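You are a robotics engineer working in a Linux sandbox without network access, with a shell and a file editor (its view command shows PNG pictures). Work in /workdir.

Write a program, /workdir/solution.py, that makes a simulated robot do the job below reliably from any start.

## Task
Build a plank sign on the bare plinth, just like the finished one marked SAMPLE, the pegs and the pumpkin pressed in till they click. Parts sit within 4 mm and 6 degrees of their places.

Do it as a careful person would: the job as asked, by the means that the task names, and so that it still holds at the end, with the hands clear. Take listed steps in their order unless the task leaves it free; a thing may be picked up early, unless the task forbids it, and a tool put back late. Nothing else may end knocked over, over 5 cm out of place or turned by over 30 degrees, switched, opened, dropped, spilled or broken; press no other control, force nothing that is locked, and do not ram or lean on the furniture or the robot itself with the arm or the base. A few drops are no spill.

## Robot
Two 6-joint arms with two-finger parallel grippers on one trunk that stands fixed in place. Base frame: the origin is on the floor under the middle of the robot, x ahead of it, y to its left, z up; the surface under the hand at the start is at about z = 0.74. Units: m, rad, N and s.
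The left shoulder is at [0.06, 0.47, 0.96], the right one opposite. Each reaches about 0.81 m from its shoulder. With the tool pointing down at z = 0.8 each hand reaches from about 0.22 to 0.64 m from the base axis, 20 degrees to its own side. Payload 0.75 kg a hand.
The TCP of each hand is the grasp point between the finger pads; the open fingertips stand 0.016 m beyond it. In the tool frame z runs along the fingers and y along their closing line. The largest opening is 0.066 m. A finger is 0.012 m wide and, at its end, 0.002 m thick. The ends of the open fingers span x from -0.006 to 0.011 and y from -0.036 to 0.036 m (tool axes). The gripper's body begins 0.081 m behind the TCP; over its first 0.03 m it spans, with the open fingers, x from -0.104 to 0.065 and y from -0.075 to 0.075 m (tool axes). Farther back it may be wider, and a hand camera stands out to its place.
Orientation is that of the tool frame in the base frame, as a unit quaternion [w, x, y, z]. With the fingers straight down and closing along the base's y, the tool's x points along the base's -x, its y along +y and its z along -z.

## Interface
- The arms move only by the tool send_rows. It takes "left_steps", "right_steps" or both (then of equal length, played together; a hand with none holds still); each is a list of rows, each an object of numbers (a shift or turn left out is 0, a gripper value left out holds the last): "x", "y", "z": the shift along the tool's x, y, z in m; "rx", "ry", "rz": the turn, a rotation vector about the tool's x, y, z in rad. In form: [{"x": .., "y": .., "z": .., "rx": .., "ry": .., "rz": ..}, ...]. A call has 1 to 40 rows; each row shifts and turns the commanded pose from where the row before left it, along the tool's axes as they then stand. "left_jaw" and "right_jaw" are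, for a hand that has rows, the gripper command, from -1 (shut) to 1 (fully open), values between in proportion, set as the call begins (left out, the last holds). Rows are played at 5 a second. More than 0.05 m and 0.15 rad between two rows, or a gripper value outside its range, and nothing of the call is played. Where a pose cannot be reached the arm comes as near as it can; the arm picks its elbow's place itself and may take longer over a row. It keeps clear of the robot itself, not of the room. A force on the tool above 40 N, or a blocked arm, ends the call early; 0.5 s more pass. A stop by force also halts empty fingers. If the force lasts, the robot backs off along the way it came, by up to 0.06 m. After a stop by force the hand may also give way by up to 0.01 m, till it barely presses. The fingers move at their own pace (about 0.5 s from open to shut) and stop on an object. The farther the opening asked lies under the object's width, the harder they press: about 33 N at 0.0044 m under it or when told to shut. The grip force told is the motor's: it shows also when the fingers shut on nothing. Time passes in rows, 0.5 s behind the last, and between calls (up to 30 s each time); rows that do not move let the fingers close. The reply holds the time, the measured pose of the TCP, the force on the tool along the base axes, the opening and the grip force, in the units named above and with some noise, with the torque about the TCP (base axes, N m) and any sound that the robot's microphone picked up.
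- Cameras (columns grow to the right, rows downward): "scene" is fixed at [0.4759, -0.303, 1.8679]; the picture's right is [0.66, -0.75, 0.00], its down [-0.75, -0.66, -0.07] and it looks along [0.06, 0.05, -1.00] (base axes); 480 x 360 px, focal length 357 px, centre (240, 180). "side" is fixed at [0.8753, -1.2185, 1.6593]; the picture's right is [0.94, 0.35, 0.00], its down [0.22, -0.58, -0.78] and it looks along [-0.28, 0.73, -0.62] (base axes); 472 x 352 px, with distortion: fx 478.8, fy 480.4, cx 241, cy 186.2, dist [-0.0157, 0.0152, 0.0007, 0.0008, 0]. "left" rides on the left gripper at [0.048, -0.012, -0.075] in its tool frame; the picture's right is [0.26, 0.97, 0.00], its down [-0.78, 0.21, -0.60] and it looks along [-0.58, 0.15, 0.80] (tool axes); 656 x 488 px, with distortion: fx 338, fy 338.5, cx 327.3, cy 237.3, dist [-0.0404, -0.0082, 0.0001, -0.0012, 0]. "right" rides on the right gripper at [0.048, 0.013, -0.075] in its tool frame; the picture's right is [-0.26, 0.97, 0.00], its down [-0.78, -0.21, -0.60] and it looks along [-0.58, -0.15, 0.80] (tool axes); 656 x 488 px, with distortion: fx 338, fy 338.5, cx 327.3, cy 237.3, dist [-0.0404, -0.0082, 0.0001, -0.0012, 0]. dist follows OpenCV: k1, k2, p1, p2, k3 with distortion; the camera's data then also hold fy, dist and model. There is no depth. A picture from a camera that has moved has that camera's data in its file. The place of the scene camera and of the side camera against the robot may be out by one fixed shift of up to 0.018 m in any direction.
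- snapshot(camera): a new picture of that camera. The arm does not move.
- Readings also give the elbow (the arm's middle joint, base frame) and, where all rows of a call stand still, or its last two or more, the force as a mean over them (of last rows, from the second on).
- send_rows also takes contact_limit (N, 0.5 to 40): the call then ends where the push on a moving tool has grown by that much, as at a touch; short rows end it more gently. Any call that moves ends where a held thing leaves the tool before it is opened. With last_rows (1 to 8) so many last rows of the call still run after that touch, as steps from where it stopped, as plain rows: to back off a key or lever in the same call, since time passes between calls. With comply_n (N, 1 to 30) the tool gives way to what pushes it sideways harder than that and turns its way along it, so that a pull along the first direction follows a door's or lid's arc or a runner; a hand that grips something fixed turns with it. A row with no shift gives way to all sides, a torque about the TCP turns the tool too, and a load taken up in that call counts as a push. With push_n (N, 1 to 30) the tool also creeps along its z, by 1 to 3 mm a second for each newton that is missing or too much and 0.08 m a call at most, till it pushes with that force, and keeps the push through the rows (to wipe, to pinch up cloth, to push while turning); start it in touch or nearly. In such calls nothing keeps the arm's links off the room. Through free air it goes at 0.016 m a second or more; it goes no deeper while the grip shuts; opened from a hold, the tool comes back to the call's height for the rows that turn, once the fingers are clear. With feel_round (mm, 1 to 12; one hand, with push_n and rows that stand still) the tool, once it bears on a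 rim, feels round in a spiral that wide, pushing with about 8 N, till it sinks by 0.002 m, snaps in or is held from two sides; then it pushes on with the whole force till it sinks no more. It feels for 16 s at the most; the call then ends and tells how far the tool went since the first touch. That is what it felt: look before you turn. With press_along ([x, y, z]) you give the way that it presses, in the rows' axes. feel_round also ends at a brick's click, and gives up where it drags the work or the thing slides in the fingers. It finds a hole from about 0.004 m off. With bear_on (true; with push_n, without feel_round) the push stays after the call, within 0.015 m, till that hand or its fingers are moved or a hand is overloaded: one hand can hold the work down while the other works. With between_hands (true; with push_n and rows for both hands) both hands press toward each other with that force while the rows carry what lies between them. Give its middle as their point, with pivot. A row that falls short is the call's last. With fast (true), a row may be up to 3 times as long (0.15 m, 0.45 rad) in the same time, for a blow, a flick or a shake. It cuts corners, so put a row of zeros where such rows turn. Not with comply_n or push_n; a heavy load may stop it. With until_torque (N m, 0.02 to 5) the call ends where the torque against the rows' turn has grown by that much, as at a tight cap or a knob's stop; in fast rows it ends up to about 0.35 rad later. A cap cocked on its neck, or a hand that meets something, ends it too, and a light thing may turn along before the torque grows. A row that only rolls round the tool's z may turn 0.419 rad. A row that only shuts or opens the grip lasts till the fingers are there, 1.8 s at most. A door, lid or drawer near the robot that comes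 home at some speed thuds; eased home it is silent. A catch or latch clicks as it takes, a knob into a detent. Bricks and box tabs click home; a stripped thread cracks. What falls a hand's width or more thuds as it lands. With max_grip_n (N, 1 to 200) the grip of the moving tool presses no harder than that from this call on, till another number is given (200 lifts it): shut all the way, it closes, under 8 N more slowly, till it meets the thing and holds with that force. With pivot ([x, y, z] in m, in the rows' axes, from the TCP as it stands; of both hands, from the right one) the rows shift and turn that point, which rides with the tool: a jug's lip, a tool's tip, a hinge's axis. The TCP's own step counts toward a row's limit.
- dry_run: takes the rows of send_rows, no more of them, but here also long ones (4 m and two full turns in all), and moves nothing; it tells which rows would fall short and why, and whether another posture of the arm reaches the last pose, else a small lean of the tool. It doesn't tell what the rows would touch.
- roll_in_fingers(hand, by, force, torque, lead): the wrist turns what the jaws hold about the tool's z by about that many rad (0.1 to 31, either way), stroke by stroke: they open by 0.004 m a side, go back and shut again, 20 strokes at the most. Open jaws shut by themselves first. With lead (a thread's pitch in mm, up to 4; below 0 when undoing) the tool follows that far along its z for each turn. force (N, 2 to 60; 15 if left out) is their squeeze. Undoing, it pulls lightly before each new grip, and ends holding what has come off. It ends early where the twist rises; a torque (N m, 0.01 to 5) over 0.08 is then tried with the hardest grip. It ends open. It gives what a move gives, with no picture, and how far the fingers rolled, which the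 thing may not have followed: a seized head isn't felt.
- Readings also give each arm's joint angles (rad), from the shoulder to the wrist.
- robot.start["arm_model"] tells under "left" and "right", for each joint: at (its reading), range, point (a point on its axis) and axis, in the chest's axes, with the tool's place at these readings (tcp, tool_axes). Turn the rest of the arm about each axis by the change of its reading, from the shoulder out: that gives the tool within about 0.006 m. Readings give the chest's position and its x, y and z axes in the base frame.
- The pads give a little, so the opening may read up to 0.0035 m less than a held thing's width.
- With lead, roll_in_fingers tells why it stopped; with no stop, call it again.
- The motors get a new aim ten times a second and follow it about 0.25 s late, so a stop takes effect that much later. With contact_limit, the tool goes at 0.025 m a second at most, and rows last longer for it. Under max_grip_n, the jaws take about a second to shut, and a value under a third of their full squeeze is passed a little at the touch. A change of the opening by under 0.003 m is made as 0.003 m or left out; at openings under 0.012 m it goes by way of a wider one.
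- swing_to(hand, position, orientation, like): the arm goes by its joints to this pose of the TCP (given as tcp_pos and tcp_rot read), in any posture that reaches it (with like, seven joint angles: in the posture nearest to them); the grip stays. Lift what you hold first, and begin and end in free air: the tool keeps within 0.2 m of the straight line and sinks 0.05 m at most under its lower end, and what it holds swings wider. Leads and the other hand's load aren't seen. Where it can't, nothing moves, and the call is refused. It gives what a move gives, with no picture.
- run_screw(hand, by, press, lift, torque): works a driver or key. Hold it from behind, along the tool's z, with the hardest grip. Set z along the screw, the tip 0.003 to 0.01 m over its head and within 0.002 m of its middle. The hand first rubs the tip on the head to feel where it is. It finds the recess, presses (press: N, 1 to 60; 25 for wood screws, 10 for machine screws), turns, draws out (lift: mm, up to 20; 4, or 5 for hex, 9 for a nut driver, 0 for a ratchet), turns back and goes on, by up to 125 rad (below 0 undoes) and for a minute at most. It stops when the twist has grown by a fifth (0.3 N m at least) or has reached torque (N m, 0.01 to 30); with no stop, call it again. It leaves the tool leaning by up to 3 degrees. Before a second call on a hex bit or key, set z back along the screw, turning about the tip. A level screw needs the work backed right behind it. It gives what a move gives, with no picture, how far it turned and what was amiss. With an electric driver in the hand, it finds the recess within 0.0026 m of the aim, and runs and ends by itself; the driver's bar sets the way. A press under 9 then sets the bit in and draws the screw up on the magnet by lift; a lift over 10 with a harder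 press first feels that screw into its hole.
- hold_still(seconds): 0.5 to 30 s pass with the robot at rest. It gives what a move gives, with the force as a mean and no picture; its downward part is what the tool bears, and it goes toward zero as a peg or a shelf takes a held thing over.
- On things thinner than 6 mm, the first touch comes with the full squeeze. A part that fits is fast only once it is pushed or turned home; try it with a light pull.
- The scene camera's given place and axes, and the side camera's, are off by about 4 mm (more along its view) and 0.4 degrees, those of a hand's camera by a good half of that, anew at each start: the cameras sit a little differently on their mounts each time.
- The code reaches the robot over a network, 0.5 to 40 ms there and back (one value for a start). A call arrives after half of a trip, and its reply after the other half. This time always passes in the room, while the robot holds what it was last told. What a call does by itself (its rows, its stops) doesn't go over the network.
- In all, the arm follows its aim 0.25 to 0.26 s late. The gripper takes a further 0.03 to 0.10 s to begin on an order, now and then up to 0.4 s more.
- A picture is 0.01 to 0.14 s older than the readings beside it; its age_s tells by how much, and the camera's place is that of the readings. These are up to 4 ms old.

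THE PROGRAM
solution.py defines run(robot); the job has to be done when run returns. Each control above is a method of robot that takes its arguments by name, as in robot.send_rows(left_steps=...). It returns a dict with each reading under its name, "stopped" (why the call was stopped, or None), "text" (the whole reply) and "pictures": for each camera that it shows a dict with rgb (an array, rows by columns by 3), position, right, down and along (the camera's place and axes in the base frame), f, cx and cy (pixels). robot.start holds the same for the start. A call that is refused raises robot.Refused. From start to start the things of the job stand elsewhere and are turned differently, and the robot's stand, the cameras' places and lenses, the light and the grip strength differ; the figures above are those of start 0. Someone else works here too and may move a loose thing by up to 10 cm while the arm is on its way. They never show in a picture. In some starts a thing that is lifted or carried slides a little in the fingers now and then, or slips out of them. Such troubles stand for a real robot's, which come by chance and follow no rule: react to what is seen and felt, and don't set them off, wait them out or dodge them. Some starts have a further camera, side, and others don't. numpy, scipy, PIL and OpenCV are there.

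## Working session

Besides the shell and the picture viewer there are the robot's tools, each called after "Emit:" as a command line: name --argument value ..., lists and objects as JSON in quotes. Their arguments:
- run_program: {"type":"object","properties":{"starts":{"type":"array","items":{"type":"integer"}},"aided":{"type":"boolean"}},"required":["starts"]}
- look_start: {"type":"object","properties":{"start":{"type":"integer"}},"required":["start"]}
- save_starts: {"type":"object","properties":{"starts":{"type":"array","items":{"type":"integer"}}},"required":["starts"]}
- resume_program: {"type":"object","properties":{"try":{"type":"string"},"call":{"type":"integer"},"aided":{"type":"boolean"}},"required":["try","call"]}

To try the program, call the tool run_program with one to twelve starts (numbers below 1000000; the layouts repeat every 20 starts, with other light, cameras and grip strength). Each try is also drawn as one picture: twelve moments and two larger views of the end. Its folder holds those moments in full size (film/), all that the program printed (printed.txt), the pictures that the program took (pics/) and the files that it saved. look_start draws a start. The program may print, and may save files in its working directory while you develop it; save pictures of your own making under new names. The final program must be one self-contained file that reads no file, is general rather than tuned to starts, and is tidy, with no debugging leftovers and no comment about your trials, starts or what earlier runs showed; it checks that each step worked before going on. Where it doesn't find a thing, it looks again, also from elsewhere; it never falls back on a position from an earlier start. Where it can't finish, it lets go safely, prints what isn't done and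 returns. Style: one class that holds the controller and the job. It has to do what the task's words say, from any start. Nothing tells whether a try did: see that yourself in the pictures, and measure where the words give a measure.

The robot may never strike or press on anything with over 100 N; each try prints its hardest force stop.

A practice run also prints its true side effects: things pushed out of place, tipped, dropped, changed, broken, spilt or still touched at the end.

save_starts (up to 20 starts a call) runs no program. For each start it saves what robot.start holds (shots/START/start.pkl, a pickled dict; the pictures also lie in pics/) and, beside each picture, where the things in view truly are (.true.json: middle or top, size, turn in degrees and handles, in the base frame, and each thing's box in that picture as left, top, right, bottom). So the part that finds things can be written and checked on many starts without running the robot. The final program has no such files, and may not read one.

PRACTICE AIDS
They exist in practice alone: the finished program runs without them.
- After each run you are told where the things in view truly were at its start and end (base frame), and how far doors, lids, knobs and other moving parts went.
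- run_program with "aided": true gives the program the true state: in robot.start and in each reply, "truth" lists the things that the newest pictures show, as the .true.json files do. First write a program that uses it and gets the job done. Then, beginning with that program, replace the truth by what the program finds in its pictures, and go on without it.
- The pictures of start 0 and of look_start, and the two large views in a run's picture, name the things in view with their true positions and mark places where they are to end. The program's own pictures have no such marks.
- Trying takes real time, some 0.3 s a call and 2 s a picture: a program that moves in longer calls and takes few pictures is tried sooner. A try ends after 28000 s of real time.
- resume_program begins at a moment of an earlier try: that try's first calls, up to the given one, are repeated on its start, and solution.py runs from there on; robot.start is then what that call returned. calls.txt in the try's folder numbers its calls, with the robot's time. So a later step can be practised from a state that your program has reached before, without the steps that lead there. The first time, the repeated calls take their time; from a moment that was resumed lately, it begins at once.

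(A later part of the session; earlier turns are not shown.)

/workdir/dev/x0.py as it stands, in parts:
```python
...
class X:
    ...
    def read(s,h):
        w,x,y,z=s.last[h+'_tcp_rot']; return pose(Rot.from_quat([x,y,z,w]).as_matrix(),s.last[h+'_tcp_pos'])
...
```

```bash
cd /workdir; cat src/j_job.py src/i_handling.py
```

```text
    # ------------------------------------------------------------ the job

    def attempt(self, step, *things):
        """Tries a step; whether it worked."""
        try:
            step(*things)
        except (Trouble, ValueError, self.robot.Refused) as trouble:
            self.trouble = trouble
            return False
        return True

    def persist(self, step, *things):
        """Tries a step till it works, recovering in between."""
        for _ in range(7):
            if self.attempt(step, *things):
                return
            trouble = self.trouble
            for hand in HANDS:
                self.attempt(self.recover, hand)
            if isinstance(trouble, Blocked):
                break
        raise trouble

    def recover(self, hand):
        """Makes sure of an arm's aim, draws its load out of the work and lays down what has slipped."""
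        arm = self.arms[hand]
        if not arm.anchored:
            self.anchor(hand)
        if arm.held and arm.width <= EMPTY:
            self.attempt(self.lose, arm.held)
        if arm.held:
            slipped, below = not self.grips(hand, arm.hold), arm.free_at - self.tool(hand)[2, 3]
            arm.hold = Record(**{**vars(arm.hold), "width": arm.width + 0.002})
            if below > 0:
                self.steer(hand, [shift(0, 0, below + 0.005) @ self.tool(hand)], 0.003)
            if slipped:
                self.lay_down(arm.held)
        elif self.reading[hand + "_gripper_force"] > 10:
            self.jaws(hand, min(OPENING, arm.width + SPARE))

    def draw_near(self):
        """Clears a way and pulls the plinth to where both hands can work on it."""
        self.empty_hands()
        for _ in range(5):
            self.need(self.plinth, self.post_rack, self.plank_rack, self.rail)
            self.attempt(self.need, self.pumpkin, *self.pegs)
            way = self.plinth_way()
            if len(way) == 1:
                return
            states = np.array([(*T[:2, 3], yaw_of(T)) for T in way])
            for thing in sorted(self.loose(), key=lambda thing: not thing.form.pieces):
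                if self.clearance(self.placed([thing]), PLINTH, np.eye(4), states).min() < 0.015:
                    self.park(thing, way)
            self.drag(way)

    def empty_hands(self, but=None):
        for arm in self.arms.values():
            if arm.held and arm.held is not but:
                self.lay_down(arm.held)

    def fetch(self, thing):
        """Takes up a part so that it can go into the sign, by way of a better place if need be."""
        for moves in range(3):
            self.need(self.plinth, thing.parent, thing)
            if thing.form is PLAIN_POST:
                self.find_groove(thing)
            plan = self.plan(thing, self.task(thing))
            if plan and (plan.cost < 4 + 2 * moves or thing.form is POST or moves == 2):
                return self.pick(plan)
            try:
                self.park(thing, [self.where(self.plinth)], min(BLOCKED, plan.cost + 1) if plan else BLOCKED)
            except Blocked:
                if plan is None and thing.form.pieces and thing.tries < 2:
                    self.lose(thing)
                if plan is None:
                    raise
                return self.pick(self.plan(thing, self.task(thing)) or plan)
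        raise Blocked(f"no hand can set the {thing.name} in")

    def mount(self, thing):
        """Fetches a part, sets it into the sign and checks it."""
        thing.tries += 1
        self.empty_hands(but=thing if thing.tries % (6 if thing.name == "post" else 3) else None)
        if thing.parent not in HANDS:
            self.need(self.plinth, thing.parent, thing)
            if thing.parent is self.plinth and self.finish(thing):
                return
            self.fetch(thing)
        self.need(self.plinth)
        hand, goal = thing.parent, self.hover(thing, self.task(thing))
        if goal is None:
            self.empty_hands()
            raise Trouble(f"the {thing.name} can't be set in the way it is held")
        if thing.form.pieces:
            return self.seat_knob(thing, goal)
        {"post": self.seat_post, "plank": self.seat_plank, "rail": self.seat_rail}[thing.name](thing, goal)
        self.study(self.snap(OTHER[hand]))
        if not thing.fits and not self.confirm(thing, OTHER[hand]):
            self.lose(thing)
        if not self.in_place(thing):
            raise Trouble(f"the {thing.name} is not in its place")
        thing.seated = True

    def finish(self, thing):
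        """Whether a part that already stands in the sign is home, or can be pressed home."""
        thing.seated = self.thumb(thing) if thing.form.pieces else self.in_place(thing)
        if thing.form is PEG and not thing.seated:
            self.confirm(thing)
            if self.miss(thing, self.task(thing).goals[0])[2] < 0.013:
                raise Trouble("the peg sticks in its post")
        return thing.seated

    def in_place(self, thing):
        """Whether a part is measured to sit well within what the task allows."""
        T, middle = self.where(thing), move(inv(self.where(thing)), self.middle(thing))
        return any(np.linalg.norm(move(T, middle) - move(goal, middle)) < 0.0035 and
                   np.linalg.norm(untwist(inv(goal) @ T)[3:]) < 0.09 for goal in self.task(thing).goals)

    def order_posts(self):
        """Gives each post the socket that suits it; the posts, the one that goes farther first."""
        def cost(posts):
            self.posts = posts
            plans = [self.plan(post, self.task(post)) for post in posts]
            return sum(plan.cost if plan else HOPELESS for plan in plans)

        self.posts = min(self.posts[:], self.posts[::-1], key=cost)
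        shoulder = self.arms[self.nearer_hand(self.middle(self.post_rack))].shoulder
        return sorted(self.posts, key=lambda post: -np.linalg.norm((self.task(post).goals[0] - shoulder)[:3, 3]))

    def build(self):
        self.survey()
        self.attempt(self.persist, self.draw_rack)
        self.attempt(self.persist, self.draw_near)
        self.attempt(self.persist, self.draw_rack)
        self.need(self.plinth)
        pumpkin = [self.pumpkin]
        for thing in pumpkin + self.order_posts() + pumpkin + self.planks + [self.rail] + self.pegs + pumpkin:
            if not thing.seated and not self.attempt(self.persist, self.mount, thing):
                if not thing.form.pieces:
                    raise self.trouble

    def run(self):
        """Does the job, leaves the hands clear and tells what isn't done."""
        self.attempt(self.build)
        trouble = self.trouble
        self.attempt(self.persist, self.empty_hands)
        for hand, arm in self.arms.items():
            if arm.held:
                self.attempt(self.set_down, arm.held)
            self.attempt(self.persist, self.rest, hand)
        undone = [part.name for part in self.parts() if not part.seated]
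        print(f"Not set in: {', '.join(undone)} ({trouble})." if undone else "The sign is built.")

    # ------------------------------------------------------------ taking and leaving

    def close_in(self, plan):
        """Looks at a thing from just before the grasp, then brings the open fingers round it."""
        thing, hand, hold = plan.thing, plan.hand, plan.hold
        expected = self.where(thing) @ plan.way
        self.make_way(hand, self.solve(hand, [expected] + [T @ hold.T for T in plan.poses]))
        self.look_from(hand, self.solve(hand, expected @ hold.back), hold.gape)
        if not thing.fits and not self.confirm(thing, hand):
            self.lose(thing)
        T = self.where(thing) @ plan.way
        shifted = np.linalg.norm(untwist(inv(expected) @ T) * (1, 1, 1, 0.05, 0.05, 0.05))
        if shifted > 0.012 or self.solve(hand, T)[1] > HIGHEST[1]:
            raise Trouble(f"the {thing.name} has shifted")
        self.jaws(hand, hold.gape)
        self.travel(hand, self.solve(hand, T @ hold.back))
        self.settle(hand, between(T, T @ hold.back, 0.45), hold.pinch, 0.003, tries=3)
        self.settle(hand, T, hold.pinch, 0.002, tries=3, weights=1)
        return T

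    def take_hold(self, plan):
        """Closes in on a thing and shuts the fingers on it."""
        thing, hand, hold = plan.thing, plan.hand, plan.hold
        T = self.close_in(plan)
        if thing.form is PLANK:
            self.tip_plank(thing, hand, hold)
        elif thing.form is PLINTH:
            self.steer(hand, [T], tremble=8, push=(-3 * Z, hold.pinch))
        self.jaws(hand, 0)
        if not self.grips(hand, hold):
            self.let_go(hand, hold)
            thing.misses += 1
            if thing.misses % 2 == 0:
                thing.home = None
                self.lose(thing)
            self.doubt(thing, TUMBLE if thing.form.pieces else NUDGE / 3, shift(self.where(thing)[:3, 3]))
            raise Trouble(f"the grasp missed the {thing.name}")

    def tip_plank(self, plank, hand, hold):
        """Moves the open fingers to where a standing plank will lean when they shut, so that they don't jerk it."""
        T, pinch = self.where(plank), move(hold.T, hold.pinch)
        _, across, up = (inv(T) @ self.tool(hand))[:3, 1]
        lean = turn(np.arctan(up / across) * X, 0.003 * Z)
        step = move(T @ lean, pinch) - move(T, pinch)
        if np.linalg.norm(step) > 0.002:
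            self.steer(hand, [shift(step) @ self.tool(hand)], 0.003, tremble=8)
            plank.value = plank.value @ lean

    def grips(self, hand, hold):
        width = self.arms[hand].width
        return width > EMPTY and abs(width - hold.width + 0.002) < 0.003 + 0.13 * hold.width

    def grab(self, plan):
        """Takes hold of a thing, which from then on rides with the hand."""
        thing, hand, hold, arm = plan.thing, plan.hand, plan.hold, self.arms[plan.hand]
        if thing.form.pieces:
            self.rename(thing, plan.way @ inv(hold.T))
            plan.way = hold.T
        self.take_hold(plan)
        inside = inv(self.tool(hand)) @ self.where(thing)
        pinch = move(inside @ hold.T, hold.pinch)
        inside = shift(0, -pinch[1], 0) @ turn(swing((inside @ hold.T)[:3, 1], Y), pinch) @ inside
        self.put(thing, self.tool(hand) @ inside, SLIP + thing.form.roll, hand, self.tool(hand) @ shift(pinch))
        arm.held, arm.hold, thing.seated = thing, hold, False

    def pick(self, plan):
        lift = self.lift_of(plan.thing)
        self.grab(plan)
        self.steer(plan.hand, [shift(0, 0, lift) @ self.tool(plan.hand)], 0.008)

    def let_go(self, hand, hold):
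        """Opens the fingers and backs off."""
        self.jaws(hand, hold.gape)
        self.steer(hand, [self.tool(hand) @ hold.back], 0.01)

    def release(self, thing, T, spread, parent=None):
        """Lets go of a thing, which is expected to come to rest at T."""
        hand, arm = thing.parent, self.arms[thing.parent]
        self.put(thing, T, spread, parent)
        arm.held = None
        self.let_go(hand, arm.hold)

    def posture_for(self, thing, T):
        return self.solve(thing.parent, T @ inv(thing.value))

    def guide(self, thing, poses, step=0.004, force=0, point=(0, 0, 0), tremble=8):
        """Moves a held thing through poses, perhaps pushing down with one of its points."""
        push = (-force * Z, move(thing.value, point)) if force else None
        self.steer(thing.parent, [T @ inv(thing.value) for T in poses], step, tremble, push)

    def align(self, thing, T, point=(0, 0, 0), **how):
        return self.settle(thing.parent, T @ inv(thing.value), move(thing.value, point), **how)

    def miss(self, thing, T, point=(0, 0, 0)):
        """How far a point of a thing is from where it would be at pose T."""
        return move(self.where(thing), point) - move(T, point)

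    def held_goal(self, thing, task):
        """The easiest goal at which the hand has room with a thing as it sits in the fingers, or None."""
        hold = Record(**{**vars(self.arms[thing.parent].hold), "T": inv(thing.value)})
        planes = self.obstacles(but=[thing])
        short = Record(**{**vars(task), "sink": task.sink + 0.005 * bool(thing.form.pieces)})
        goals = (self.choose_goal(thing.parent, thing, hold, each, planes, spare=spare)[1]
                 for each, spare in ((task, 0), (task, -0.003), (short, -0.003)))
        return next((goal for goal in goals if goal is not None), None)

    def hover(self, thing, task):
        """Carries a held thing to over the easiest goal, and down to it; that goal, or None."""
        hand, goal = thing.parent, self.held_goal(thing, task)
        if goal is not None:
            planes, T = self.obstacles(but=[thing]), shift(0, 0, task.rise) @ goal
            highs = [self.posture_for(thing, shift(0, 0, more) @ T) for more in (0.035, 0.02, 0.01, 0)]
            self.travel(hand, next((q for q in highs if strain(q) < 4 and self.room(hand, q, planes) > 0), highs[-1]))
            self.guide(thing, [T], 0.01, tremble=4)
            self.arms[hand].free_at = self.tool(hand)[2, 3] - 0.005
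        return goal

    def lowest(self, thing, goal, height):
        """The pose nearest to a goal to which the hand has room to lower a part from a height."""
        hand = thing.parent
        planes, width = self.obstacles(but=[thing], arm=OTHER[hand]), self.arms[hand].hold.gape
        for lower in np.r_[np.arange(height, 0.002, -0.003), 0]:
            if self.room(hand, self.posture_for(thing, shift(0, 0, lower) @ goal), planes, width) < 0:
                break
            height = lower
        return shift(0, 0, height) @ goal

    def park(self, thing, way, limit=None):
        """Moves a part off the plinth's way, or to where it can go on from at less than a cost."""
        task, holds = self.parking(thing, way, self.attitude(thing) if thing.name == "post" else None), None
        if thing.form.pieces:
            self.rename(thing, turn(np.arctan2(*self.where(thing)[2, 1::-1]) * Z))
            holds, task.sink = rough_grasps(thing.form, self.where(thing)), 0.003
        task.extra[task.extra > (limit or HOPELESS)] = np.inf
        for _ in range(8):
            plan = self.plan(thing, task, holds)
            if plan is None:
                break
            if limit is None or self.plan(thing, self.task(thing), start=plan.poses[0]):
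                self.pick(plan)
                return self.lay_down(thing, task)
            task.extra[np.abs(task.goals - plan.poses[0])[:, :3].max((1, 2)) < 0.05] = np.inf
            task.extra[np.linalg.norm((task.goals - plan.poses[0])[:, :3, 3], axis=1) < 0.07] += 0.5
        raise Blocked(f"the {thing.name} can't be moved to a better place")

    def lay_down(self, thing, task=None):
        """Lays a held part on the table, as a task has it or else in any way that the grasp allows."""
        def tasks():
            if task:
                yield task
            for rest in thing.form.rests[:1] + [self.attitude(thing)]:
                yield self.parking(thing, [self.where(self.plinth)], rest, sink=0.015)

        goal = next((goal for goal in (self.hover(thing, each) for each in tasks()) if goal is not None), None)
        if goal is None:
            raise Trouble(f"there is no place to lay the {thing.name} down")
        low = self.lowest(thing, goal, 0.015)
        self.align(thing, shift(0, 0, 0.008) @ low, within=0.003, tries=2)
        self.guide(thing, [low], force=1, tremble=0)
        self.release(thing, goal, TUMBLE if thing.form.pieces else NUDGE / 3)

    def set_down(self, thing):
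        """Lowers a held part straight down as far as there is room, and lets go."""
        hand, T = thing.parent, self.where(thing)
        planes, load = self.obstacles(but=[thing], arm=OTHER[hand]), (thing.form, thing.value)
        for _ in range(80):
            if self.room(hand, self.posture_for(thing, shift(0, 0, -0.005) @ T), planes, load=load) > 0:
                T = shift(0, 0, -0.005) @ T
        self.attempt(self.guide, thing, [T], 0.01)
        self.release(thing, T, TUMBLE)

    def drag(self, way):
        """Pulls the plinth by a socket's wall along as much of its way as one grasp allows."""
        plan = self.plan_drag(way)
        if plan is None:
            raise Trouble("no hand can pull the plinth")
        hand = plan.hand
        self.plinth.tries += 1
        self.take_hold(plan)
        inside = inv(self.tool(hand)) @ self.where(self.plinth)
        self.steer(hand, [T @ inv(inside) for T in plan.poses], 0.01, push=(-2 * Z, plan.hold.pinch))
        self.plinth.tries = 0
        T = self.tool(hand) @ inside
        self.put(self.plinth, flat(*T[:2, 3], yaw_of(T)), (0.006, 0.006, 0.0002, 0.001, 0.001, 0.06))
        self.let_go(hand, plan.hold)
        if not self.confirm(self.plinth, hand):
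            self.lose(self.plinth)

    def draw_rack(self):
        """Pulls the plank rack a little closer, once, if a plank in it is hard to reach."""
        self.need(self.plank_rack)
        plan = not self.rack_drawn and self.plan_rack()
        if plan:
            step = shift((plan.poses[0] - self.where(plan.thing))[:3, 3])
            self.take_hold(plan)
            self.rack_drawn = True
            self.steer(plan.hand, [step @ self.tool(plan.hand)], 0.004, push=(-4 * Z, plan.hold.pinch))
            self.put(self.plank_rack, step @ self.where(self.plank_rack), (0.006, 0.006, 0.0002, 0.001, 0.001, 0.05))
            self.let_go(plan.hand, plan.hold)
            if not self.confirm(self.plank_rack, plan.hand):
                self.lose(self.plank_rack)

    # ------------------------------------------------------------ setting parts in

    def watch(self, thing, partners, points, goal, within):
        """Measures points of a held part against the things they go into, with the other hand's camera."""
        hand, view, seen = thing.parent, None, [False] * (1 + len(partners))
        self.doubt(thing, SLIP, self.tool(hand))
        start = self.where(thing)
        avoid = [self.posture_for(thing, T) for T in (start, between(start, goal, 0.5), goal)]

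        def drift():
            return np.vstack([self.drift(thing, partner, point)[:2] for partner, point in zip(partners, points)])

        for _ in range(3):
            view = self.look(OTHER[hand], [thing] + partners, move(start, np.mean(points, 0)), (0.17, 0.23, 0.3, 0.4),
                             avoid=avoid, unlike=view, drift=drift()) or view
            seen = [before or view and other.fits for before, other in zip(seen, [thing] + partners)]
            if all(seen) and self.scatter(drift()) < within:
                break
        for other, fitted in zip(partners, seen[1:]):
            if not fitted and not self.confirm(other, OTHER[hand]) and other.fits is False:
                self.lose(other)
        if not seen[0]:
            raise Trouble(f"the {thing.name} can't be made out in the hand")

    def glance(self, thing, base):
        """Measures a held part anew, with the other hand's camera as it stands."""
        self.doubt(thing, (SLIP + thing.form.roll) / 5, self.tool(thing.parent))
        for other in [base] + [self.rail] * 2 * (thing.form is PEG):
            self.doubt(other, NUDGE / 20, self.where(other))
        self.study(self.snap(OTHER[thing.parent]))

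    def line_up(self, thing, T, within):
        """Brings a long part to a pose, again if it is seen to have slid in the fingers."""
        for _ in range(3):
            self.align(thing, T, within=within, lever=0.08)
            before = self.where(thing)
            self.glance(thing, self.plinth)
            if thing.fits is False:
                break
            if np.linalg.norm(untwist(inv(before) @ self.where(thing)) * (1, 1, 1, 0.02, 0.1, 0.1)) < 0.0015:
                return
        raise Trouble(f"the {thing.name} doesn't keep still in the hand")

    def tap(self, thing, top, point, tight):
        """Comes down with a point of a held part on where its hole should be, and follows it as it sinks."""
        def sunk():
            return -self.miss(thing, top, point)[2]

        if thing.form.pieces:
            self.guide(thing, [shift(0, 0, 0.005) @ top, shift(0, 0, -0.006) @ top], 0.002, tremble=0)
            for force in (3, 6, 9):
                if sunk() > 0.0075 or force > 3 and sunk() < 0.001 and not tight:
                    break
                self.guide(thing, [shift(0, 0, -sunk() - 0.003) @ top], 0.002, force, point)
        else:
            self.guide(thing, [shift(0, 0, 0.005) @ top, top], 0.002, tremble=0)
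            self.guide(thing, [top], 0.002, 3.5, point, tremble=0)
            if 0.0015 < sunk() < 0.004:
                self.guide(thing, [shift(0, 0, -0.002) @ self.where(thing)], 0.002, 3.5, point, tremble=4)

    def tap_in(self, thing, base, goal, point, depth, enough):
        """Taps a point of a part on its hole till it sinks deep enough, each time nearer to where the hole is seen.

        If that doesn't find the hole, the taps spread round it, with a look from other sides now and then.
        Returns the goal where it went in.
        """
        aim, place = np.zeros(3), inv(self.where(base)) @ goal
        self.align(thing, shift(0, 0, depth + 0.008) @ goal, point, within=0.0015, tries=2)
        for count in range(14):
            if count % 5 == 4:
                self.guide(thing, [shift(aim + (depth + 0.005) * Z) @ goal], 0.002, tremble=0)
                self.watch(thing, [base], [point], goal, 0)
                goal = self.where(base) @ place
            self.tap(thing, shift(aim + depth * Z) @ goal, point, tight=base.form is POST)
            self.glance(thing, base)
            goal = self.where(base) @ place
            miss = self.miss(thing, goal, point)
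            if miss[2] < depth - enough:
                return shift(miss * (0.7, 0.7, 0)) @ goal
            spread = 0.0009 * np.sqrt(max(0, count - 1)) * np.array([np.cos(2.4 * count), np.sin(2.4 * count), 0])
            aim = np.clip(aim - 0.4 * (miss - spread) * (1, 1, 0), -0.005, 0.005)
        raise Trouble(f"the {thing.name} doesn't find its hole")

    def seat_post(self, post, goal):
        place = inv(self.where(self.plinth)) @ goal
        self.watch(post, [self.plinth], [-TENON * Z], goal, 0.0006)
        goal = self.tap_in(post, self.plinth, self.where(self.plinth) @ place, -TENON * Z, TENON, 0.004)
        self.guide(post, [goal], 0.004, 2, -TENON * Z, tremble=4)
        self.guide(post, [goal], tremble=0)
        self.glance(post, self.plinth)
        if self.miss(post, goal)[2] > 0.009:
            raise Trouble("the post hasn't sunk into its socket")
        self.release(post, self.where(self.plinth) @ place, (0.0004, 0.0004, 0.002, 0.01, 0.01, 0.02), self.plinth)

    def bridge(self, goal, x):
        """A goal moved to lie centred between two points, one at x in each post's top."""
        ends = [move(self.where(post), (x, 0, POST_TOP)) for post in self.posts]
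        along = (ends[1] - ends[0]) * (1, 1, 0)
        aside = (np.mean(ends, 0) - goal[:3, 3]) * (1, 1, 0)
        return shift(aside) @ turn(swing(goal[:3, 0], along * np.sign(along @ goal[:3, 0])), goal[:3, 3]) @ goal

    def seat_plank(self, plank, goal):
        """Dips one end into its groove, then the other, and lowers the plank as far as the hand can go."""
        place = inv(self.where(self.plinth)) @ goal
        depth = PLINTH_TOP + POST_TOP - place[2, 3]
        self.watch(plank, self.posts, [-PLANK_HALF * X, PLANK_HALF * X], shift(0, 0, max(0, depth - 0.12)) @ goal, 0.0012)
        goal = self.bridge(self.where(self.plinth) @ place, 0)

        def dipped(end, inset, height):
            return goal @ shift(-end * inset, 0, depth + height) @ turn(0.07 * end * Y, end * PLANK_HALF * X)

        end = min((-1, 1), key=lambda end: strain(self.posture_for(plank, dipped(end, 0, 0.004))))
        self.line_up(plank, dipped(end, 0.0035, 0.006), 0.0015)
        self.guide(plank, [dipped(end, 0.0035, -0.008), dipped(end, -0.002, -0.008),
                           goal @ shift(0.002 * end, 0, depth - 0.012), goal @ shift(0, 0, depth - 0.025)], 0.003)
        if self.miss(plank, goal)[2] > depth - 0.018:
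            raise Trouble("the plank missed its grooves")
        self.guide(plank, [self.lowest(plank, goal, depth - 0.025)], 0.008)
        plank.form = PLANK
        self.release(plank, goal, (0.001, 0.0005, 0.001, 0.01, 0.005, 0.004), self.plinth)

    def seat_rail(self, rail, goal):
        place = inv(self.where(self.plinth)) @ goal
        self.watch(rail, self.posts, [move(inv(goal), self.middle(post)) * X for post in self.posts], goal, 0.0009)
        goal = self.bridge(self.where(self.plinth) @ place, POST_HOLE)
        self.line_up(rail, shift(0, 0, 0.006) @ goal, 0.001)
        self.guide(rail, [goal], 0.002, tremble=0)
        self.guide(rail, [goal], 0.002, 1, tremble=0)
        self.release(rail, goal, (0.0015, 0.0015, 0.0005, 0.005, 0.003, 0.015), self.plinth)

    def seat_knob(self, thing, goal):
        """Leads a peg's or the pumpkin's tip into each hole on its way, and presses it home.

        Once it stands in the first hole it is let go there in any case: wedged in a post, a peg would draw that out.
        """
        shaft, tip = thing.form.depth, thing.form.tip * Z
        holes = [(self.plinth, (*PUMPKIN_AT, PLINTH_TOP), shaft, 0.007)]
        if thing.form is PEG:
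            post = min(self.posts, key=lambda post: np.linalg.norm(self.middle(post) - goal[:3, 3]))
            end = np.sign(move(inv(self.where(self.rail)), goal[:3, 3])[0])
            holes = [(self.rail, (end * PEG_X, 0, 0), shaft, 0.007),
                     (post, (POST_HOLE, 0, POST_TOP), shaft - 2 * RAIL_HALF, 0.002)]
        self.watch(thing, [hole[0] for hole in holes], [tip] * len(holes), goal, 0.0007)
        if self.held_goal(thing, Record(**{**vars(self.task(thing)), "goals": goal[None]})) is None:
            raise Trouble(f"the fingers have no room with the {thing.name} as it is held")
        self.sounds.clear()
        for base, hole, depth, enough in holes:
            goal = shift((move(self.where(base), hole) - goal[:3, 3]) * (1, 1, 0)) @ goal
            try:
                goal = self.tap_in(thing, base, goal, tip, depth, enough)
            except Trouble:
                if base.form is not POST:
                    raise
                break
        else:
            for force in (4, 8, 12, 15):
                height = self.miss(thing, goal)[2]
                if not self.clicked() and height > -0.0005:
                    self.guide(thing, [shift(0, 0, max(0, height - 0.004)) @ goal], 0.003, force)
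        height = self.miss(thing, goal)[2]
        self.guide(thing, [shift(0, 0, height) @ goal], 0.003, 3, tremble=0)
        self.release(thing, goal if self.clicked() else shift(0, 0, max(height, 0.002)) @ goal, PLAY / 2, self.plinth)
        thing.seated = self.clicked()
        if not thing.seated:
            raise Trouble(f"the {thing.name} doesn't click")

    def clicked(self):
        return [sound for sound in self.sounds if sound in ("snap", "pop")][-1:] == ["snap"]

    def thumb(self, thing):
        """Presses with the fingertips on a peg or the pumpkin that stands in its hole; whether it clicked."""
        goals = self.where(thing) @ [turn(roll * Z) for roll in degrees(180, 15)]
        plan = self.plan(thing, Record(goals=goals, rise=0, sink=-0.003, extra=0.0), thumbs(thing.form))
        if plan is None:
            return False
        hand, tip, T = plan.hand, plan.hold.pinch, self.close_in(plan)
        seat = self.task(thing).goals[0, 2, 3]
        self.sounds.clear()
        for force in (3, 6, 9, 12, 15, 18, 21, 24):
            self.steer(hand, [T], 0.003, 8, (-force * Z, tip))
            T = shift(0, 0, (move(self.tool(hand), tip) - move(T, tip))[2]) @ T
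            if self.clicked() or move(T, tip)[2] < seat + thing.form.half_height - 0.004:
                break
        self.steer(hand, [T], 0.003, 0, (-2 * Z, tip))
        self.steer(hand, [T @ plan.hold.back], 0.01)
        height = seat if self.clicked() else max(seat, move(T, tip)[2] - thing.form.half_height - 0.002)
        self.put(thing, shift(0, 0, height - self.where(thing)[2, 3]) @ self.where(thing), PLAY / 2, self.plinth)
        return self.clicked()
```

```bash
cd /workdir; cat src/h_planning.py src/g_survey.py
```

```text
    # ------------------------------------------------------------ planning

    def task(self, thing, site=None):
        """The poses in the sign that a part may take, with the plinth where it is or at a site.

        The part begins to go in from `rise` over its goal, and is let go `sink` over it at most.
        """
        site, rise, sink = self.where(self.plinth) if site is None else site, 0.012, 0
        if thing.name == "post":
            places, rise = [SOCKETS[[post is thing for post in self.posts].index(True)]], rise + TENON
        elif thing.name == "plank":
            level = [plank is thing for plank in self.planks].index(True)
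            places, depth = [plank_place(level)], POST_TOP - level * PLANK_HIGH
            rise, sink = depth + 0.016, max(0, depth - 0.05)
        elif thing.form is RAIL:
            places = [shift(0, SOCKET_Y, RAIL_Z) @ turn(np.pi * axis) for axis in (0 * X, X, Y, Z)]
        else:
            holes = [(x, SOCKET_Y, RAIL_Z + RAIL_HALF) for x in (-PEG_X, PEG_X)]
            holes = holes if thing.form is PEG else [(*PUMPKIN_AT, PLINTH_TOP)]
            places = [shift(hole - (thing.form.tip + thing.form.depth) * Z) @ turn(roll * Z)
                      for hole in holes for roll in degrees(180, 15)[1:]]
            rise, sink = rise + thing.form.depth + 0.02 * (thing.form is PUMPKIN), -0.001 - 0.002 * (thing.form is PUMPKIN)
        taken = [(inv(self.where(self.plinth)) @ self.where(other))[:3, 3]
                 for other in self.things if other.seated and other.form is thing.form and other is not thing]
        places = [T for T in places if all(np.linalg.norm(T[:3, 3] - at) > 0.02 for at in taken)]
        return Record(goals=site @ np.array(places), rise=rise, sink=sink, extra=0.0)

    def effort(self, hand, hold, poses, rise, sink=0):
        """How awkward it is to reach tool poses, to back off from them and to rise above them."""
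        at, backed, above = (strain(self.solve(hand, T)) for T in (
            shift(0, 0, sink) @ poses, shift(0, 0, sink) @ poses @ hold.back, shift(0, 0, rise) @ poses))
        return at + above / 2 + backed / 4

    def fits_in(self, hand, hold, T, rise, planes, own, spare=0.0):
        """Whether the hand has room to take or leave a thing at tool pose T, and to lift it."""
        everything = np.vstack([planes, own])
        checks = ((T, hold.gape, everything), (T @ hold.back, hold.gape, everything), (T, hold.width - 0.003, planes),
                  (shift(0, 0, rise / 2) @ T, hold.width, planes), (shift(0, 0, rise) @ T, hold.width, planes))
        return all(self.room(hand, self.solve(hand, U), near, opening, finger_planes=planes) > spare
                   for U, opening, near in checks)

    def lift_of(self, thing):
        if thing.name == "plank" and thing.parent is self.plinth:
            return TABLE + RAIL_Z + 0.01 - self.where(thing)[2, 3]
        return 0.055 if thing.form.pieces else 0.04

    def plan(self, thing, task, holds=None, start=None):
        """The best hand and grasp for moving a thing to one of a task's goals, or None."""
        start = self.where(thing) if start is None else start
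        planes, lift = self.obstacles(but=[thing]), self.lift_of(thing)
        whim = 0.4 * max(0, thing.tries - 1)
        options = [(hold.costs + self.effort(hand, hold, start @ hold.ways, lift) + self.rng.uniform(0, whim), hand, hold)
                   for hand, hold in itertools.product(HANDS, holds or thing.form.grasps)]
        best, own = Record(cost=HOPELESS), planes_of([(thing.form, start)])
        for takes, hand, hold in sorted(options, key=lambda option: option[0].min()):
            if takes.min() + np.min(task.extra) > best.cost - 0.1:
                break
            gives = self.giving(hand, hold, task)
            take = next((k for k in np.argsort(takes)[:12] if takes[k] + gives.min() < best.cost - 0.1
                         and self.fits_in(hand, hold, start @ hold.ways[k], lift, planes, own)), None)
            if take is not None:
                cost, goal = self.choose_goal(hand, thing, hold, task, planes, best.cost - takes[take])
                if goal is not None:
                    best = Record(cost=cost + takes[take], thing=thing, hand=hand, hold=hold, way=hold.ways[take],
                                  task=task, poses=[goal, shift(0, 0, task.rise) @ goal])
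        return best if best.cost < HOPELESS else None

    def giving(self, hand, hold, task):
        return task.extra + self.effort(hand, hold, task.goals @ hold.T, task.rise, task.sink)

    def choose_goal(self, hand, thing, hold, task, planes, limit=HOPELESS, spare=0.0):
        """The cost and the pose of the easiest goal at which a hand with this grasp has room.

        A round part may turn in the fingers, so the palm should have room to spare;
        a plank should not be left to slide far down its grooves.
        """
        costs, best = self.giving(hand, hold, task), (np.inf, None)
        for k in np.argsort(costs)[:25]:
            T, cost = shift(0, 0, task.sink) @ task.goals[k], costs[k]
            if cost < limit and thing.form.pieces:
                cost += 2 * np.exp(-max(0, gap(PALM, T @ hold.T, planes)) / 0.012)
            elif cost < limit and task.sink > FAR_SLIDE:
                cost += 0.5 * (gap(PALM, shift(0, 0, FAR_SLIDE) @ task.goals[k] @ hold.T, planes) < 0.007)
            if cost < limit and self.fits_in(hand, hold, T @ hold.T, task.rise - task.sink, planes,
                                             planes_of([(thing.form, T)]), spare):
                best, limit = (cost, task.goals[k]), cost - 0.1
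        return best

    @staticmethod
    def clearance(placed, form, rest, states, table=1):
        """How far a thing that rests at each (x, y, yaw) is, seen from above, from all that is placed."""
        def cell(points):
            return (points[..., :2] - MAP_CORNER) / CELL

        free = np.ones(MAP_SIZE, np.uint8) * table
        for other, T in placed:
            cv2.fillConvexPoly(free, cv2.convexHull(np.int32(cell(move(T, other.cloud)) + 0.5)), 0)
        distance = np.minimum(cv2.distanceTransform(free, cv2.DIST_L2, 5), 100) * np.float32(CELL)
        points = move(rest, form.cloud)[:, :2]
        points = points[np.unique(np.round(points / 0.02), axis=0, return_index=True)[1]]
        corners = move(rest, np.vstack([body.points for body in form.solids]))[:, :2]
        points = np.vstack([points, corners[ConvexHull(corners).vertices]]) @ (1, 1j)
        at = np.exp(1j * states[:, 2:]) * points + states[:, :1] + 1j * states[:, 1:2]
        return sample(distance, cell(np.stack([at.real, at.imag], -1))).min(1)

    def fixed(self):
        return self.placed([self.post_rack, self.plank_rack, self.sample]) + [(PLATFORM, np.eye(4))]

    def loose(self):
        return [thing for thing in self.present() if not thing.seated and thing.parent is None
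                and not among(thing, (self.post_rack, self.plank_rack, self.sample, self.plinth))]

    def ease(self, things, places, sites):
        """What it takes, obstacles apart, to bring each of some like parts to each place at each site."""
        chance = np.full((len(things), len(places), len(sites)), 1e-30)
        starts = np.array([self.where(thing) for thing in things])[:, None]
        for hand, hold in itertools.product(HANDS, things[0].form.grasps):
            takes = (hold.costs + self.effort(hand, hold, starts @ hold.ways, 0.04)).min(1)
            if takes.min() < 4:
                gives = 1.7 * strain(self.solve(hand, sites @ (np.array(places) @ hold.T)[:, None]))
                chance += np.exp(-(takes[:, None, None] + gives) / 0.3)
        return -0.3 * np.log(chance)

    def site_costs(self, states):
        """How ill each (x, y, yaw) of the plinth suits the building."""
        sites = np.array([flat(*state) for state in states])
        posts = self.ease(self.posts, [shift(0, 0, 0.03) @ T for T in SOCKETS], sites)
        planks = self.ease(self.planks, [shift(0, SOCKET_Y, RAIL_Z + 0.012)], sites)
        beside = self.clearance(self.placed(self.planks + self.posts), BOARD, np.eye(4), states)
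        posts = np.minimum(posts[0, 0] + posts[1, 1], posts[0, 1] + posts[1, 0])
        tools = sites @ np.array([pointing((*PUMPKIN_AT, 0.043), heading, 0.8) for heading in (1.2, 1.6, 2.0)])[:, None]
        front = np.min([strain(self.solve(hand, tools)) for hand in HANDS], 0)
        front += np.exp((0.24 - tools[..., 0, 3] + 0.13 * tools[..., 0, 2]) / 0.02)
        far = np.max([np.linalg.norm(states[:, :2] - arm.shoulder[:2, 3], axis=1) for arm in self.arms.values()], 0)
        return 0.4 * (posts + np.minimum(planks, 3.5).sum((0, 1)) / 2 + np.minimum(front.min(0), 3) / 1.5
                      + np.exp((0.085 - beside) / 0.02) + np.exp((far - 0.74) / 0.04))

    def plinth_way(self):
        """Poses that lead the plinth over the table to a good site, clear of racks and the sample."""
        T = self.where(self.plinth)
        axes = [now + step * np.arange(np.ceil((low - now) / step), np.floor((high - now) / step) + 1)
                for now, step, low, high in ((T[0, 3], 0.015, 0.23, 0.8), (T[1, 3], 0.015, -0.42, 0.42))]
        axes.append(yaw_of(T) + np.radians(7.5) * np.arange(-16, 17))
        grid = np.stack(np.meshgrid(*axes, indexing="ij"), -1)
        states = grid.reshape(-1, 3)
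        first = np.linalg.norm(states - (*T[:2, 3], yaw_of(T)), axis=1).argmin()
        hard = self.clearance(self.fixed(), PLINTH, np.eye(4), states)
        toll = 1 + 6 * np.exp(-hard / 0.012) + np.where(hard < min(0.009, hard[first] - 0.002), 1e3, 0)
        for thing in self.loose():
            toll += 0.6 * (self.clearance(self.placed([thing]), PLINTH, np.eye(4), states) < 0.02)
        index, moves, size = np.arange(len(states)).reshape(grid.shape[:3]), [], grid.shape[:3]
        for step in list(itertools.product((-1, 0, 1), repeat=3))[14:]:
            a, b = (index[tuple(slice(max(0, way * k), n + min(0, way * k)) for k, n in zip(step, size))].ravel()
                    for way in (1, -1))
            moves.append((a, b, np.linalg.norm(np.multiply(step, (0.015, 0.015, 0.022))) * (toll[a] + toll[b]) / 2))
        a, b, length = map(np.concatenate, zip(*moves))
        cost, before = dijkstra(csr_matrix((length, (a, b)), (len(states),) * 2), False, first, True)
        ends = np.flatnonzero((cost < 5) & (states[:, 0] < 0.52) & (np.abs(states[:, 1]) < 0.25) & (index.ravel() % 2 == 0))
        ends = np.r_[first, ends]
        cost = cost[ends] + self.site_costs(states[ends]) + 0.3 * np.exp(-hard[ends] / 0.012) + 0.25 * (ends != first)
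        way = [ends[cost.argmin()]]
        while way[-1] != first:
            way.append(before[way[-1]])
        way = states[way[::-1]]
        way[1:-1] = (way[:-2] + way[1:-1] + way[2:]) / 3
        return [flat(*state) for state in way]

    def plan_drag(self, way):
        """The hand and grasp that take the plinth farthest along its way, or None."""
        options, planes = [], self.obstacles(but=[self.plinth])
        for hand, hold in itertools.product(HANDS, PLINTH.grasps):
            whim = self.plinth.tries * (8 * (1 + hold.T[2, 2]) + self.rng.uniform())
            for T, cost in zip(hold.ways, hold.costs):
                efforts = self.effort(hand, hold, np.array(way) @ T, 0.0)
                count = np.argmin(np.r_[efforts < 4, False])
                if count > 1:
                    options.append((cost + whim + efforts[:count].max() / 2, count, hand, hold, T))

        def worth(option):
            return option[0] + 3 * (1 - option[1] / len(way)) + (option[1] < len(way))

        best = None
        for cost, count, hand, hold, T in sorted(options, key=worth)[:60]:
            if best and worth((cost, count)) >= worth(best):
                break
            if self.fits_in(hand, hold, way[0] @ T, 0.0, planes, planes_of([(PLINTH, way[0])])):
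                clear = [self.room(hand, self.solve(hand, U @ T), planes, hold.gape) > 0.003 for U in way[:count]]
                option = cost, np.argmin(clear + [False]), hand, hold, T
                if option[1] > 1 and (best is None or worth(option) < worth(best)):
                    best = option
        return best and Record(thing=self.plinth, poses=way[1:best[1]], hand=best[2], hold=best[3], way=best[4])

    def plan_rack(self):
        """A short pull on the plank rack, by one of its planks, if that brings a far plank within reach; or None."""
        rack, *racked = self.family(self.plank_rack)
        T = self.where(rack)
        steps = np.array([0 * X] + [far * turn(way * Z)[:3, 0] for way in degrees(180, 15) for far in (0.025, RACK_PULL)])
        starts = np.array([[shift(step) @ self.where(plank) for plank in racked] for step in steps])[:, :, None]
        costs = np.min([(hold.costs + self.effort(hand, hold, starts @ hold.ways, 0.04)).min(2)
                        for hand, hold in itertools.product(HANDS, PLANK.grasps)], 0).max(1)
        others = self.placed(self.present(but=[rack] + racked)) + [(PLATFORM, np.eye(4))]
        room = self.clearance(others, PLANK_RACK, np.eye(4), (*T[:2, 3], yaw_of(T)) + steps)
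        best = np.where(room > min(0.01, room[0] - 0.002), costs, np.inf).argmin()
        if costs[0] < FAR_PLANK or costs[best] > costs[0] - 0.4:
            return None
        plank = max(racked, key=lambda plank: self.middle(plank) @ steps[best])
        return self.plan(plank, Record(goals=shift(steps[best]) @ self.where(plank)[None], rise=0, sink=0, extra=0.0))

    def onward(self, thing, places, site):
        """What it would take to set a part in from each of some like places, with the plinth at a site."""
        costs, task, options = np.full(len(places), BLOCKED), self.task(thing, site), []
        planes = self.obstacles(but=self.loose() + [thing, self.plinth])
        for hand, hold in itertools.product(HANDS, thing.form.grasps):
            ways = [T for T in [hold.T, turn(np.pi * Z) @ hold.T][:1 + bool(thing.form.pieces)] if (places[0] @ T)[2, 2] < -0.6]
            give = self.giving(hand, hold, task).min() if ways else np.inf
            if give < 4:
                takes = hold.costs.min() + np.min([self.effort(hand, hold, places @ T, self.lift_of(thing)) for T in ways], 0)
                options.append((give, takes, hand, hold))
        for give, takes, hand, hold in sorted(options, key=lambda option: option[0] + option[1].min()):
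            if (give + takes < np.minimum(costs, costs.min() + 2) - 0.3).any():
                costs = np.minimum(costs, takes + self.choose_goal(hand, thing, hold, task, planes, 4)[0])
        return costs

    def attitude(self, thing):
        """How a part would rest on the table if it kept its present tilt."""
        return grounded(thing.form, pose(self.where(thing)[:3, :3]))

    def parking(self, thing, way, rest=None, sink=0):
        """The task of laying a part at a free place, off the plinth's way, from where it can go into the sign."""
        rest = thing.form.rests[0] if rest is None else rest
        states = np.array(list(itertools.product(np.arange(0.24, 0.66, 0.03), np.arange(-0.66, 0.67, 0.03), degrees(180, 30)[1:])))
        others = self.placed([other for other in self.loose() if other is not thing]) + [(PLINTH, T) for T in way]
        room = self.clearance(self.fixed() + others, thing.form, rest, states, self.table)
        tall = self.clearance([(BOARD, way[-1])] + self.placed([post for post in self.posts if not post.seated]),
                              thing.form, rest, states)
        keep = np.argsort(-np.minimum(room / 0.022, tall / 0.06))[:max(100, np.sum((room > 0.022) & (tall > 0.06)))]
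        places = np.array([flat(*state) @ rest for state in states[keep]])
        extra = self.onward(thing, places, way[-1]) + 2 * np.exp(-room[keep] / 0.025) + 4 * np.exp(-tall[keep] / 0.05)
        extra += np.linalg.norm(places[:, :2, 3] - self.where(thing)[:2, 3], axis=1)
        twins = [np.eye(4)] + [turn(np.pi * X)] * (thing.form is RAIL)
        return Record(goals=np.vstack([places @ twin for twin in twins]), rise=0.04, sink=sink, extra=np.tile(extra, len(twins)))

    # ------------------------------------------------------------ finding things

    def middle(self, thing):
        return move(self.where(thing), (thing.form.cloud.min(0) + thing.form.cloud.max(0)) / 2)

    def nearer_hand(self, place):
        """The hand nearer to a place, unless only the other is free."""
        return min(HANDS, key=lambda hand: np.linalg.norm(place - self.arms[hand].shoulder[:3, 3]) + bool(self.arms[hand].held))

    def overview(self):
        """A scene picture with the arms out of the way."""
        for hand in HANDS:
            self.rest(hand)
        return self.snap("scene")

    def table_top(self, view):
        """A map of the table, as far as a picture shows it."""
        cells = np.stack(np.meshgrid(np.arange(MAP_SIZE[1]), np.arange(MAP_SIZE[0])), -1)
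        points = move(inv(self.eye(view)[0]), np.dstack([cells * CELL + MAP_CORNER, np.full(MAP_SIZE, TABLE)]))
        plain = np.linalg.norm(sample(self.tint_of(view), project(view.lens, points)), axis=2) < 0.2
        plain = cv2.erode(np.uint8(plain & in_picture(view.lens, points)), np.ones((3, 3)))
        _, labels, stats, _ = cv2.connectedComponentsWithStats(plain)
        outline = cv2.convexHull(np.int32(cells[labels == 1 + stats[1:, cv2.CC_STAT_AREA].argmax()]))
        return cv2.fillConvexPoly(np.zeros(MAP_SIZE, np.uint8), outline, 1)

    def sweeps(self):
        """Hand pictures of the whole table, for what the scene picture doesn't show."""
        for x, y in ((0.35, -0.45), (0.6, -0.45), (0.35, -0.15), (0.6, -0.15), (0.35, 0.15), (0.65, 0.25)):
            target = np.array([x, y, TABLE])
            hand = self.nearer_hand(target)
            planes = self.obstacles()
            postures = [q for q in self.viewpoints(hand, target, (0.38,)) if self.room(hand, q, planes) > 0.06]
            if postures and self.arms[hand].held is None:
                yield self.look_from(hand, min(postures, key=strain))

    def search(self, thing, overview):
        """Finds a thing, first in the scene picture and then from nearer by."""
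        find = self.find_part if among(thing, self.parts()) else self.find
        if not any(find(view, thing) for view in itertools.chain([overview], self.sweeps())):
            raise Trouble(f"the {thing.name} is nowhere to be seen")

    def parts(self):
        return self.posts + self.planks + [self.rail] + self.pegs + [self.pumpkin]

    def need(self, *things):
        """Looks for those of the things whose place isn't known: where they last stood, then everywhere."""
        for thing in things:
            if thing is None or thing.known:
                continue
            thing.form = {"post": PLAIN_POST, "plank": PLANK}.get(thing.name, thing.form)
            if not self.at_home(thing):
                self.search(thing, self.overview())
                if thing.form is PLANK:
                    self.orient(thing)
                elif not among(thing, self.parts()) and not self.confirm(thing, views=2):
                    self.lose(thing)

    def at_home(self, thing):
        """Whether a part is seen in the rack or the sign where it last stood."""
        if thing.home:
            parent, place = thing.home
            self.need(parent)
            self.put(thing, self.where(parent) @ place, PLAY, parent)
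            if not self.confirm(thing, views=2):
                thing.parent, thing.known, thing.home = None, False, None
        return thing.known

    def lose(self, thing):
        """Gives up the estimate of a thing, or of what it rides on if that has moved."""
        if thing.parent in HANDS:
            self.arms[thing.parent].held = None
        elif thing.parent is not None and thing.parent.fits is False:
            thing = thing.parent
        thing.lay = self.where(thing)[:3, 0]
        thing.parent, thing.known, thing.seated = None, False, False
        raise Trouble(f"the {thing.name} is not where it should be")

    def find_part(self, view, thing):
        """Searches a picture for a loose part, and looks at likely places from several sides."""
        knob, places = bool(thing.form.pieces), []
        for T in self.resting_poses(view, thing, self.free_spots(view, 0.006)):
            if all(np.linalg.norm(T[:2, 3] - U[:2, 3]) > (0.04 if knob else 0.1) for U in places):
                places.append(T)
        for T in places[:3]:
            self.put(thing, T, 2.5 * TUMBLE)
            steps = np.linspace(-1, 1, 15) * (0.042 if knob else 0.1)
            spots = np.array(list(itertools.product(steps, steps, [TABLE]))) + self.middle(thing) * (1, 1, 0)
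            hand, around, found = self.nearer_hand(self.middle(thing)), [], False
            while len(around) < 3 - knob or found and knob and len(around) < 4 and self.shaft_points(around, thing) < 10:
                q = self.best_view(hand, [thing], self.middle(thing), (0.2, 0.26) if knob else (0.28, 0.34),
                                   unlike=(around or [None])[-1])
                if q is None:
                    break
                thing.known = False
                around.append(self.look_from(hand, q))
                found = len(around) >= 3 - knob and self.fit_part(around, thing, spots)
            thing.known = found
            if found:
                return True
        return False

    def shaft_points(self, views, thing):
        outlines = [self.outline(view, [thing]) for view in views]
        return sum((marks.slop < 0.4 * marks.slop.max()).sum() for marks in outlines if marks)

    def confirm(self, thing, hand=None, views=1):
        """Looks at a thing till it has fitted so many pictures; the last of them, or None."""
        view, hand = None, hand or self.nearer_hand(self.middle(thing))
        for _ in range(views + 1):
            view = self.look(hand, self.family(thing), self.middle(thing), unlike=view)
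            views -= bool(view and thing.fits)
            if not views:
                return view
        return None

    def survey(self):
        """Finds all things, learns the arms' errors and reads the sample."""
        first = [self.view_of(hand, self.lenses[hand]) for hand in HANDS]
        for hand in HANDS:
            self.follow(hand, [self.resting(hand)])
        overview = self.overview()
        self.table = self.table_top(overview)
        large = (self.plank_rack, self.sample, self.post_rack, self.plinth, self.rail)
        missing = [thing for thing in large if not self.find(overview, thing)]
        for view in first:
            self.study(view)
        for thing in missing:
            self.search(thing, overview)
        self.persist(self.calibrate, "left", self.plank_rack)
        self.persist(self.sort_planks)
        self.persist(self.calibrate, "right", self.post_rack)
        for post in self.posts:
            self.persist(self.find_groove, post)
        self.study(overview)
        for thing in [self.pumpkin] + self.pegs:
            self.attempt(self.search, thing, overview)

    def calibrate(self, hand, rack):
        """Learns an arm's errors from four views of the large things."""
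        view = None
        self.rest(OTHER[hand])
        for thing in (rack, self.plinth, rack, self.rail):
            view = self.look(hand, self.present(but=[self.sample]), self.middle(thing), (0.28, 0.35), unlike=view)

    def find_groove(self, post):
        """Turns the estimate of a post to the quarter whose groove fits."""
        self.need(post.parent, post)
        view, votes, top = None, np.zeros(4), move(self.where(post), (POST_TOP - 0.02) * Z)
        for _ in range(5):
            view = self.look(self.nearer_hand(top), [post], top, (0.17, 0.22), unlike=view)
            if view and post.fits:
                votes += self.groove_votes(view, post)
            if votes.max() - np.sort(votes)[-2] > 70:
                post.form = POST
                return self.rename(post, turn(votes.argmax() * np.pi / 2 * Z))
        if post.fits is False:
            self.lose(post)
        raise Trouble("a post's groove can't be made out")

    def face(self, view, T):
        """The tints, row by row, of the front of a plank at T, or None if too little of it shows."""
        points = [(x, -0.0052, z) for z in np.linspace(0.008, 0.03, 6) for x in np.linspace(-0.08, 0.08, 33)]
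        seen = self.tints_at(view, move(T, points))
        return seen if len(seen) >= 50 and unit((self.eye(view)[0] - T)[:3, 3]) @ T[:3, 1] < -0.25 else None

    def orient(self, plank):
        """Tells a fallen plank's ends by the way it lay before, and its front by the lettering."""
        over = turn(np.pi * X, PLANK_HIGH / 2 * Z)
        if self.where(plank)[:3, 0] @ plank.lay < 0:
            self.rename(plank, turn(np.pi * Z))
        _, back, top = self.where(plank)[2, :3]
        standing = abs(top) > 0.8
        if top < 0 if standing else back > 0:
            self.rename(plank, over)
        if not standing:
            middle, front = self.middle(plank), -self.where(plank)[:3, 1]
            view = self.look(self.nearer_hand(middle), [plank], middle, facing=front)
            seen = self.face(view, self.where(plank)) if view and plank.fits else None
            if seen is None:
                self.lose(plank)
            plank.form = FACE_UP if np.mean(np.linalg.norm(np.diff(seen, axis=0), axis=1) > 0.1) > 0.08 else FACE_DOWN
            if plank.form is FACE_DOWN:
                self.rename(plank, over)

    def sight_sample(self, view):
        """Fits the sample, of which there is only a rough model, to a picture; whether that worked."""
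        before = self.memory()
        for spread in (NUDGE, NUDGE / 3, NUDGE / 6):
            self.doubt(self.sample, spread, shift(self.middle(self.sample)))
            count, share = self.fit(view, [self.sample])
        if count[0] < 25 or share[0] < 0.55:
            self.recall(before)
            return False
        return True

    def paints(self, thing, planks):
        """The tints of the fronts of planks in a thing, from as many views as it takes."""
        if not thing.known:
            self.search(thing, self.overview())
        found, view = [None] * len(planks), None
        for _ in range(5):
            T = self.where(thing)
            wanted = [plank.value[:3, 3] for plank, paint in zip(planks, found) if paint is None]
            target = move(T, np.mean(wanted, 0) + 0.018 * Z)
            hand = self.nearer_hand(target)
            view = self.look(hand, self.family(thing), target, (0.3, 0.38, 0.46), facing=-T[:3, 1],
                             unlike=None if thing.fits else view)
            if view and thing is self.sample:
                thing.fits = self.sight_sample(view)
            for k, plank in enumerate(planks):
                if found[k] is None and view and thing.fits:
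                    found[k] = self.face(view, self.where(thing) @ plank.value)
            if all(paint is not None for paint in found):
                return found
        if thing.fits is False:
            self.lose(thing)
        raise Trouble(f"the colours on the {thing.name} can't be made out")

    def sort_planks(self):
        """Puts the planks in the order of the sample's, from the bottom up."""
        wanted = self.paints(self.sample, [Record(value=plank_place(k)) for k in range(PLANKS)])
        racked = self.paints(self.plank_rack, self.planks)
        cast = np.mean([a.mean(0) - b.mean(0) for a, b in zip(wanted, racked)], 0)
        apart = [[np.linalg.norm(a[:, None] - b - cast, axis=2).mean() for b in racked] for a in wanted]
        for plank, seen in zip(self.planks, racked):
            plank.colour = tuple(np.median(seen, 0))
        self.planks = [self.planks[k] for k in linear_sum_assignment(apart)[1]]
```

```bash
cd /workdir; awk 'length>130' solution.py | wc -l; awk 'length>120' solution.py | wc -l; grep -n "print(\|open(\|pickle\|truth\|imwrite\|TODO\|debug" solution.py; grep -n "#" solution.py | head -60; python3 - <<'EOF'
import ast,re,collections
src=open('/workdir/solution.py').read()
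t=ast.parse(src)
names=collections.Counter(re.findall(r'[A-Za-z_]\w*',src))
for n in ast.walk(t):
    if isinstance(n,(ast.FunctionDef,ast.ClassDef)) and names[n.name]<2: print('unused',n.name)
for n in t.body:
    if isinstance(n,ast.Assign):
        for x in ast.walk(n.targets[0]):
            if isinstance(x,ast.Name) and names[x.id]<2: print('unused const',x.id)
    if isinstance(n,(ast.Import,ast.ImportFrom)):
        for a in n.names:
            nm=a.asname or a.name
            if names[nm]<2: print('unused import',nm)
# unused args / locals
for f in ast.walk(t):
    if isinstance(f,ast.FunctionDef):
        loads={x.id for x in ast.walk(f) if isinstance(x,ast.Name) and isinstance(x.ctx,ast.Load)}
        stores={x.id for x in ast.walk(f) if isinstance(x,ast.Name) and isinstance(x.ctx,ast.Store)}|{a.arg for a in f.args.args}
        for s in stores-loads-{'_','self'}: print('unused local',f.name,s)
attrs=collections.Counter(x.attr for x in ast.walk(t) if isinstance(x,ast.Attribute) and isinstance(x.ctx,ast.Load))
for x in ast.walk(t):
    if isinstance(x,ast.Attribute) and isinstance(x.ctx,ast.Store) and attrs[x.attr]==0: print('attr never read',x.attr,x.lineno)
    if isinstance(x,ast.Call) and getattr(x.func,'id','')=='Record':
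        for k in x.keywords:
            if k.arg and attrs[k.arg]==0: print('record field never read',k.arg,x.lineno)
EOF
```

```text
2
22
2439:        print(f"Not set in: {', '.join(undone)} ({trouble})." if undone else "The sign is built.")
48:# ---------------------------------------------------------------- rigid motions
118:# ---------------------------------------------------------------- arm kinematics
194:# ---------------------------------------------------------------- shapes
197:# Tints against the table's, as warmth, lack of green and lightness (see tints).
482:# ---------------------------------------------------------------- pictures
669:    # ------------------------------------------------------------ the estimate
784:    # ------------------------------------------------------------ seeing
1166:    # ------------------------------------------------------------ moving
1261:    # ------------------------------------------------------------ keeping clear
1360:    # ------------------------------------------------------------ choosing views
1427:    # ------------------------------------------------------------ finding things
1655:    # ------------------------------------------------------------ planning
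1897:    # ------------------------------------------------------------ taking and leaving
2099:    # ------------------------------------------------------------ setting parts in
2288:    # ------------------------------------------------------------ the job
unused __init__
```

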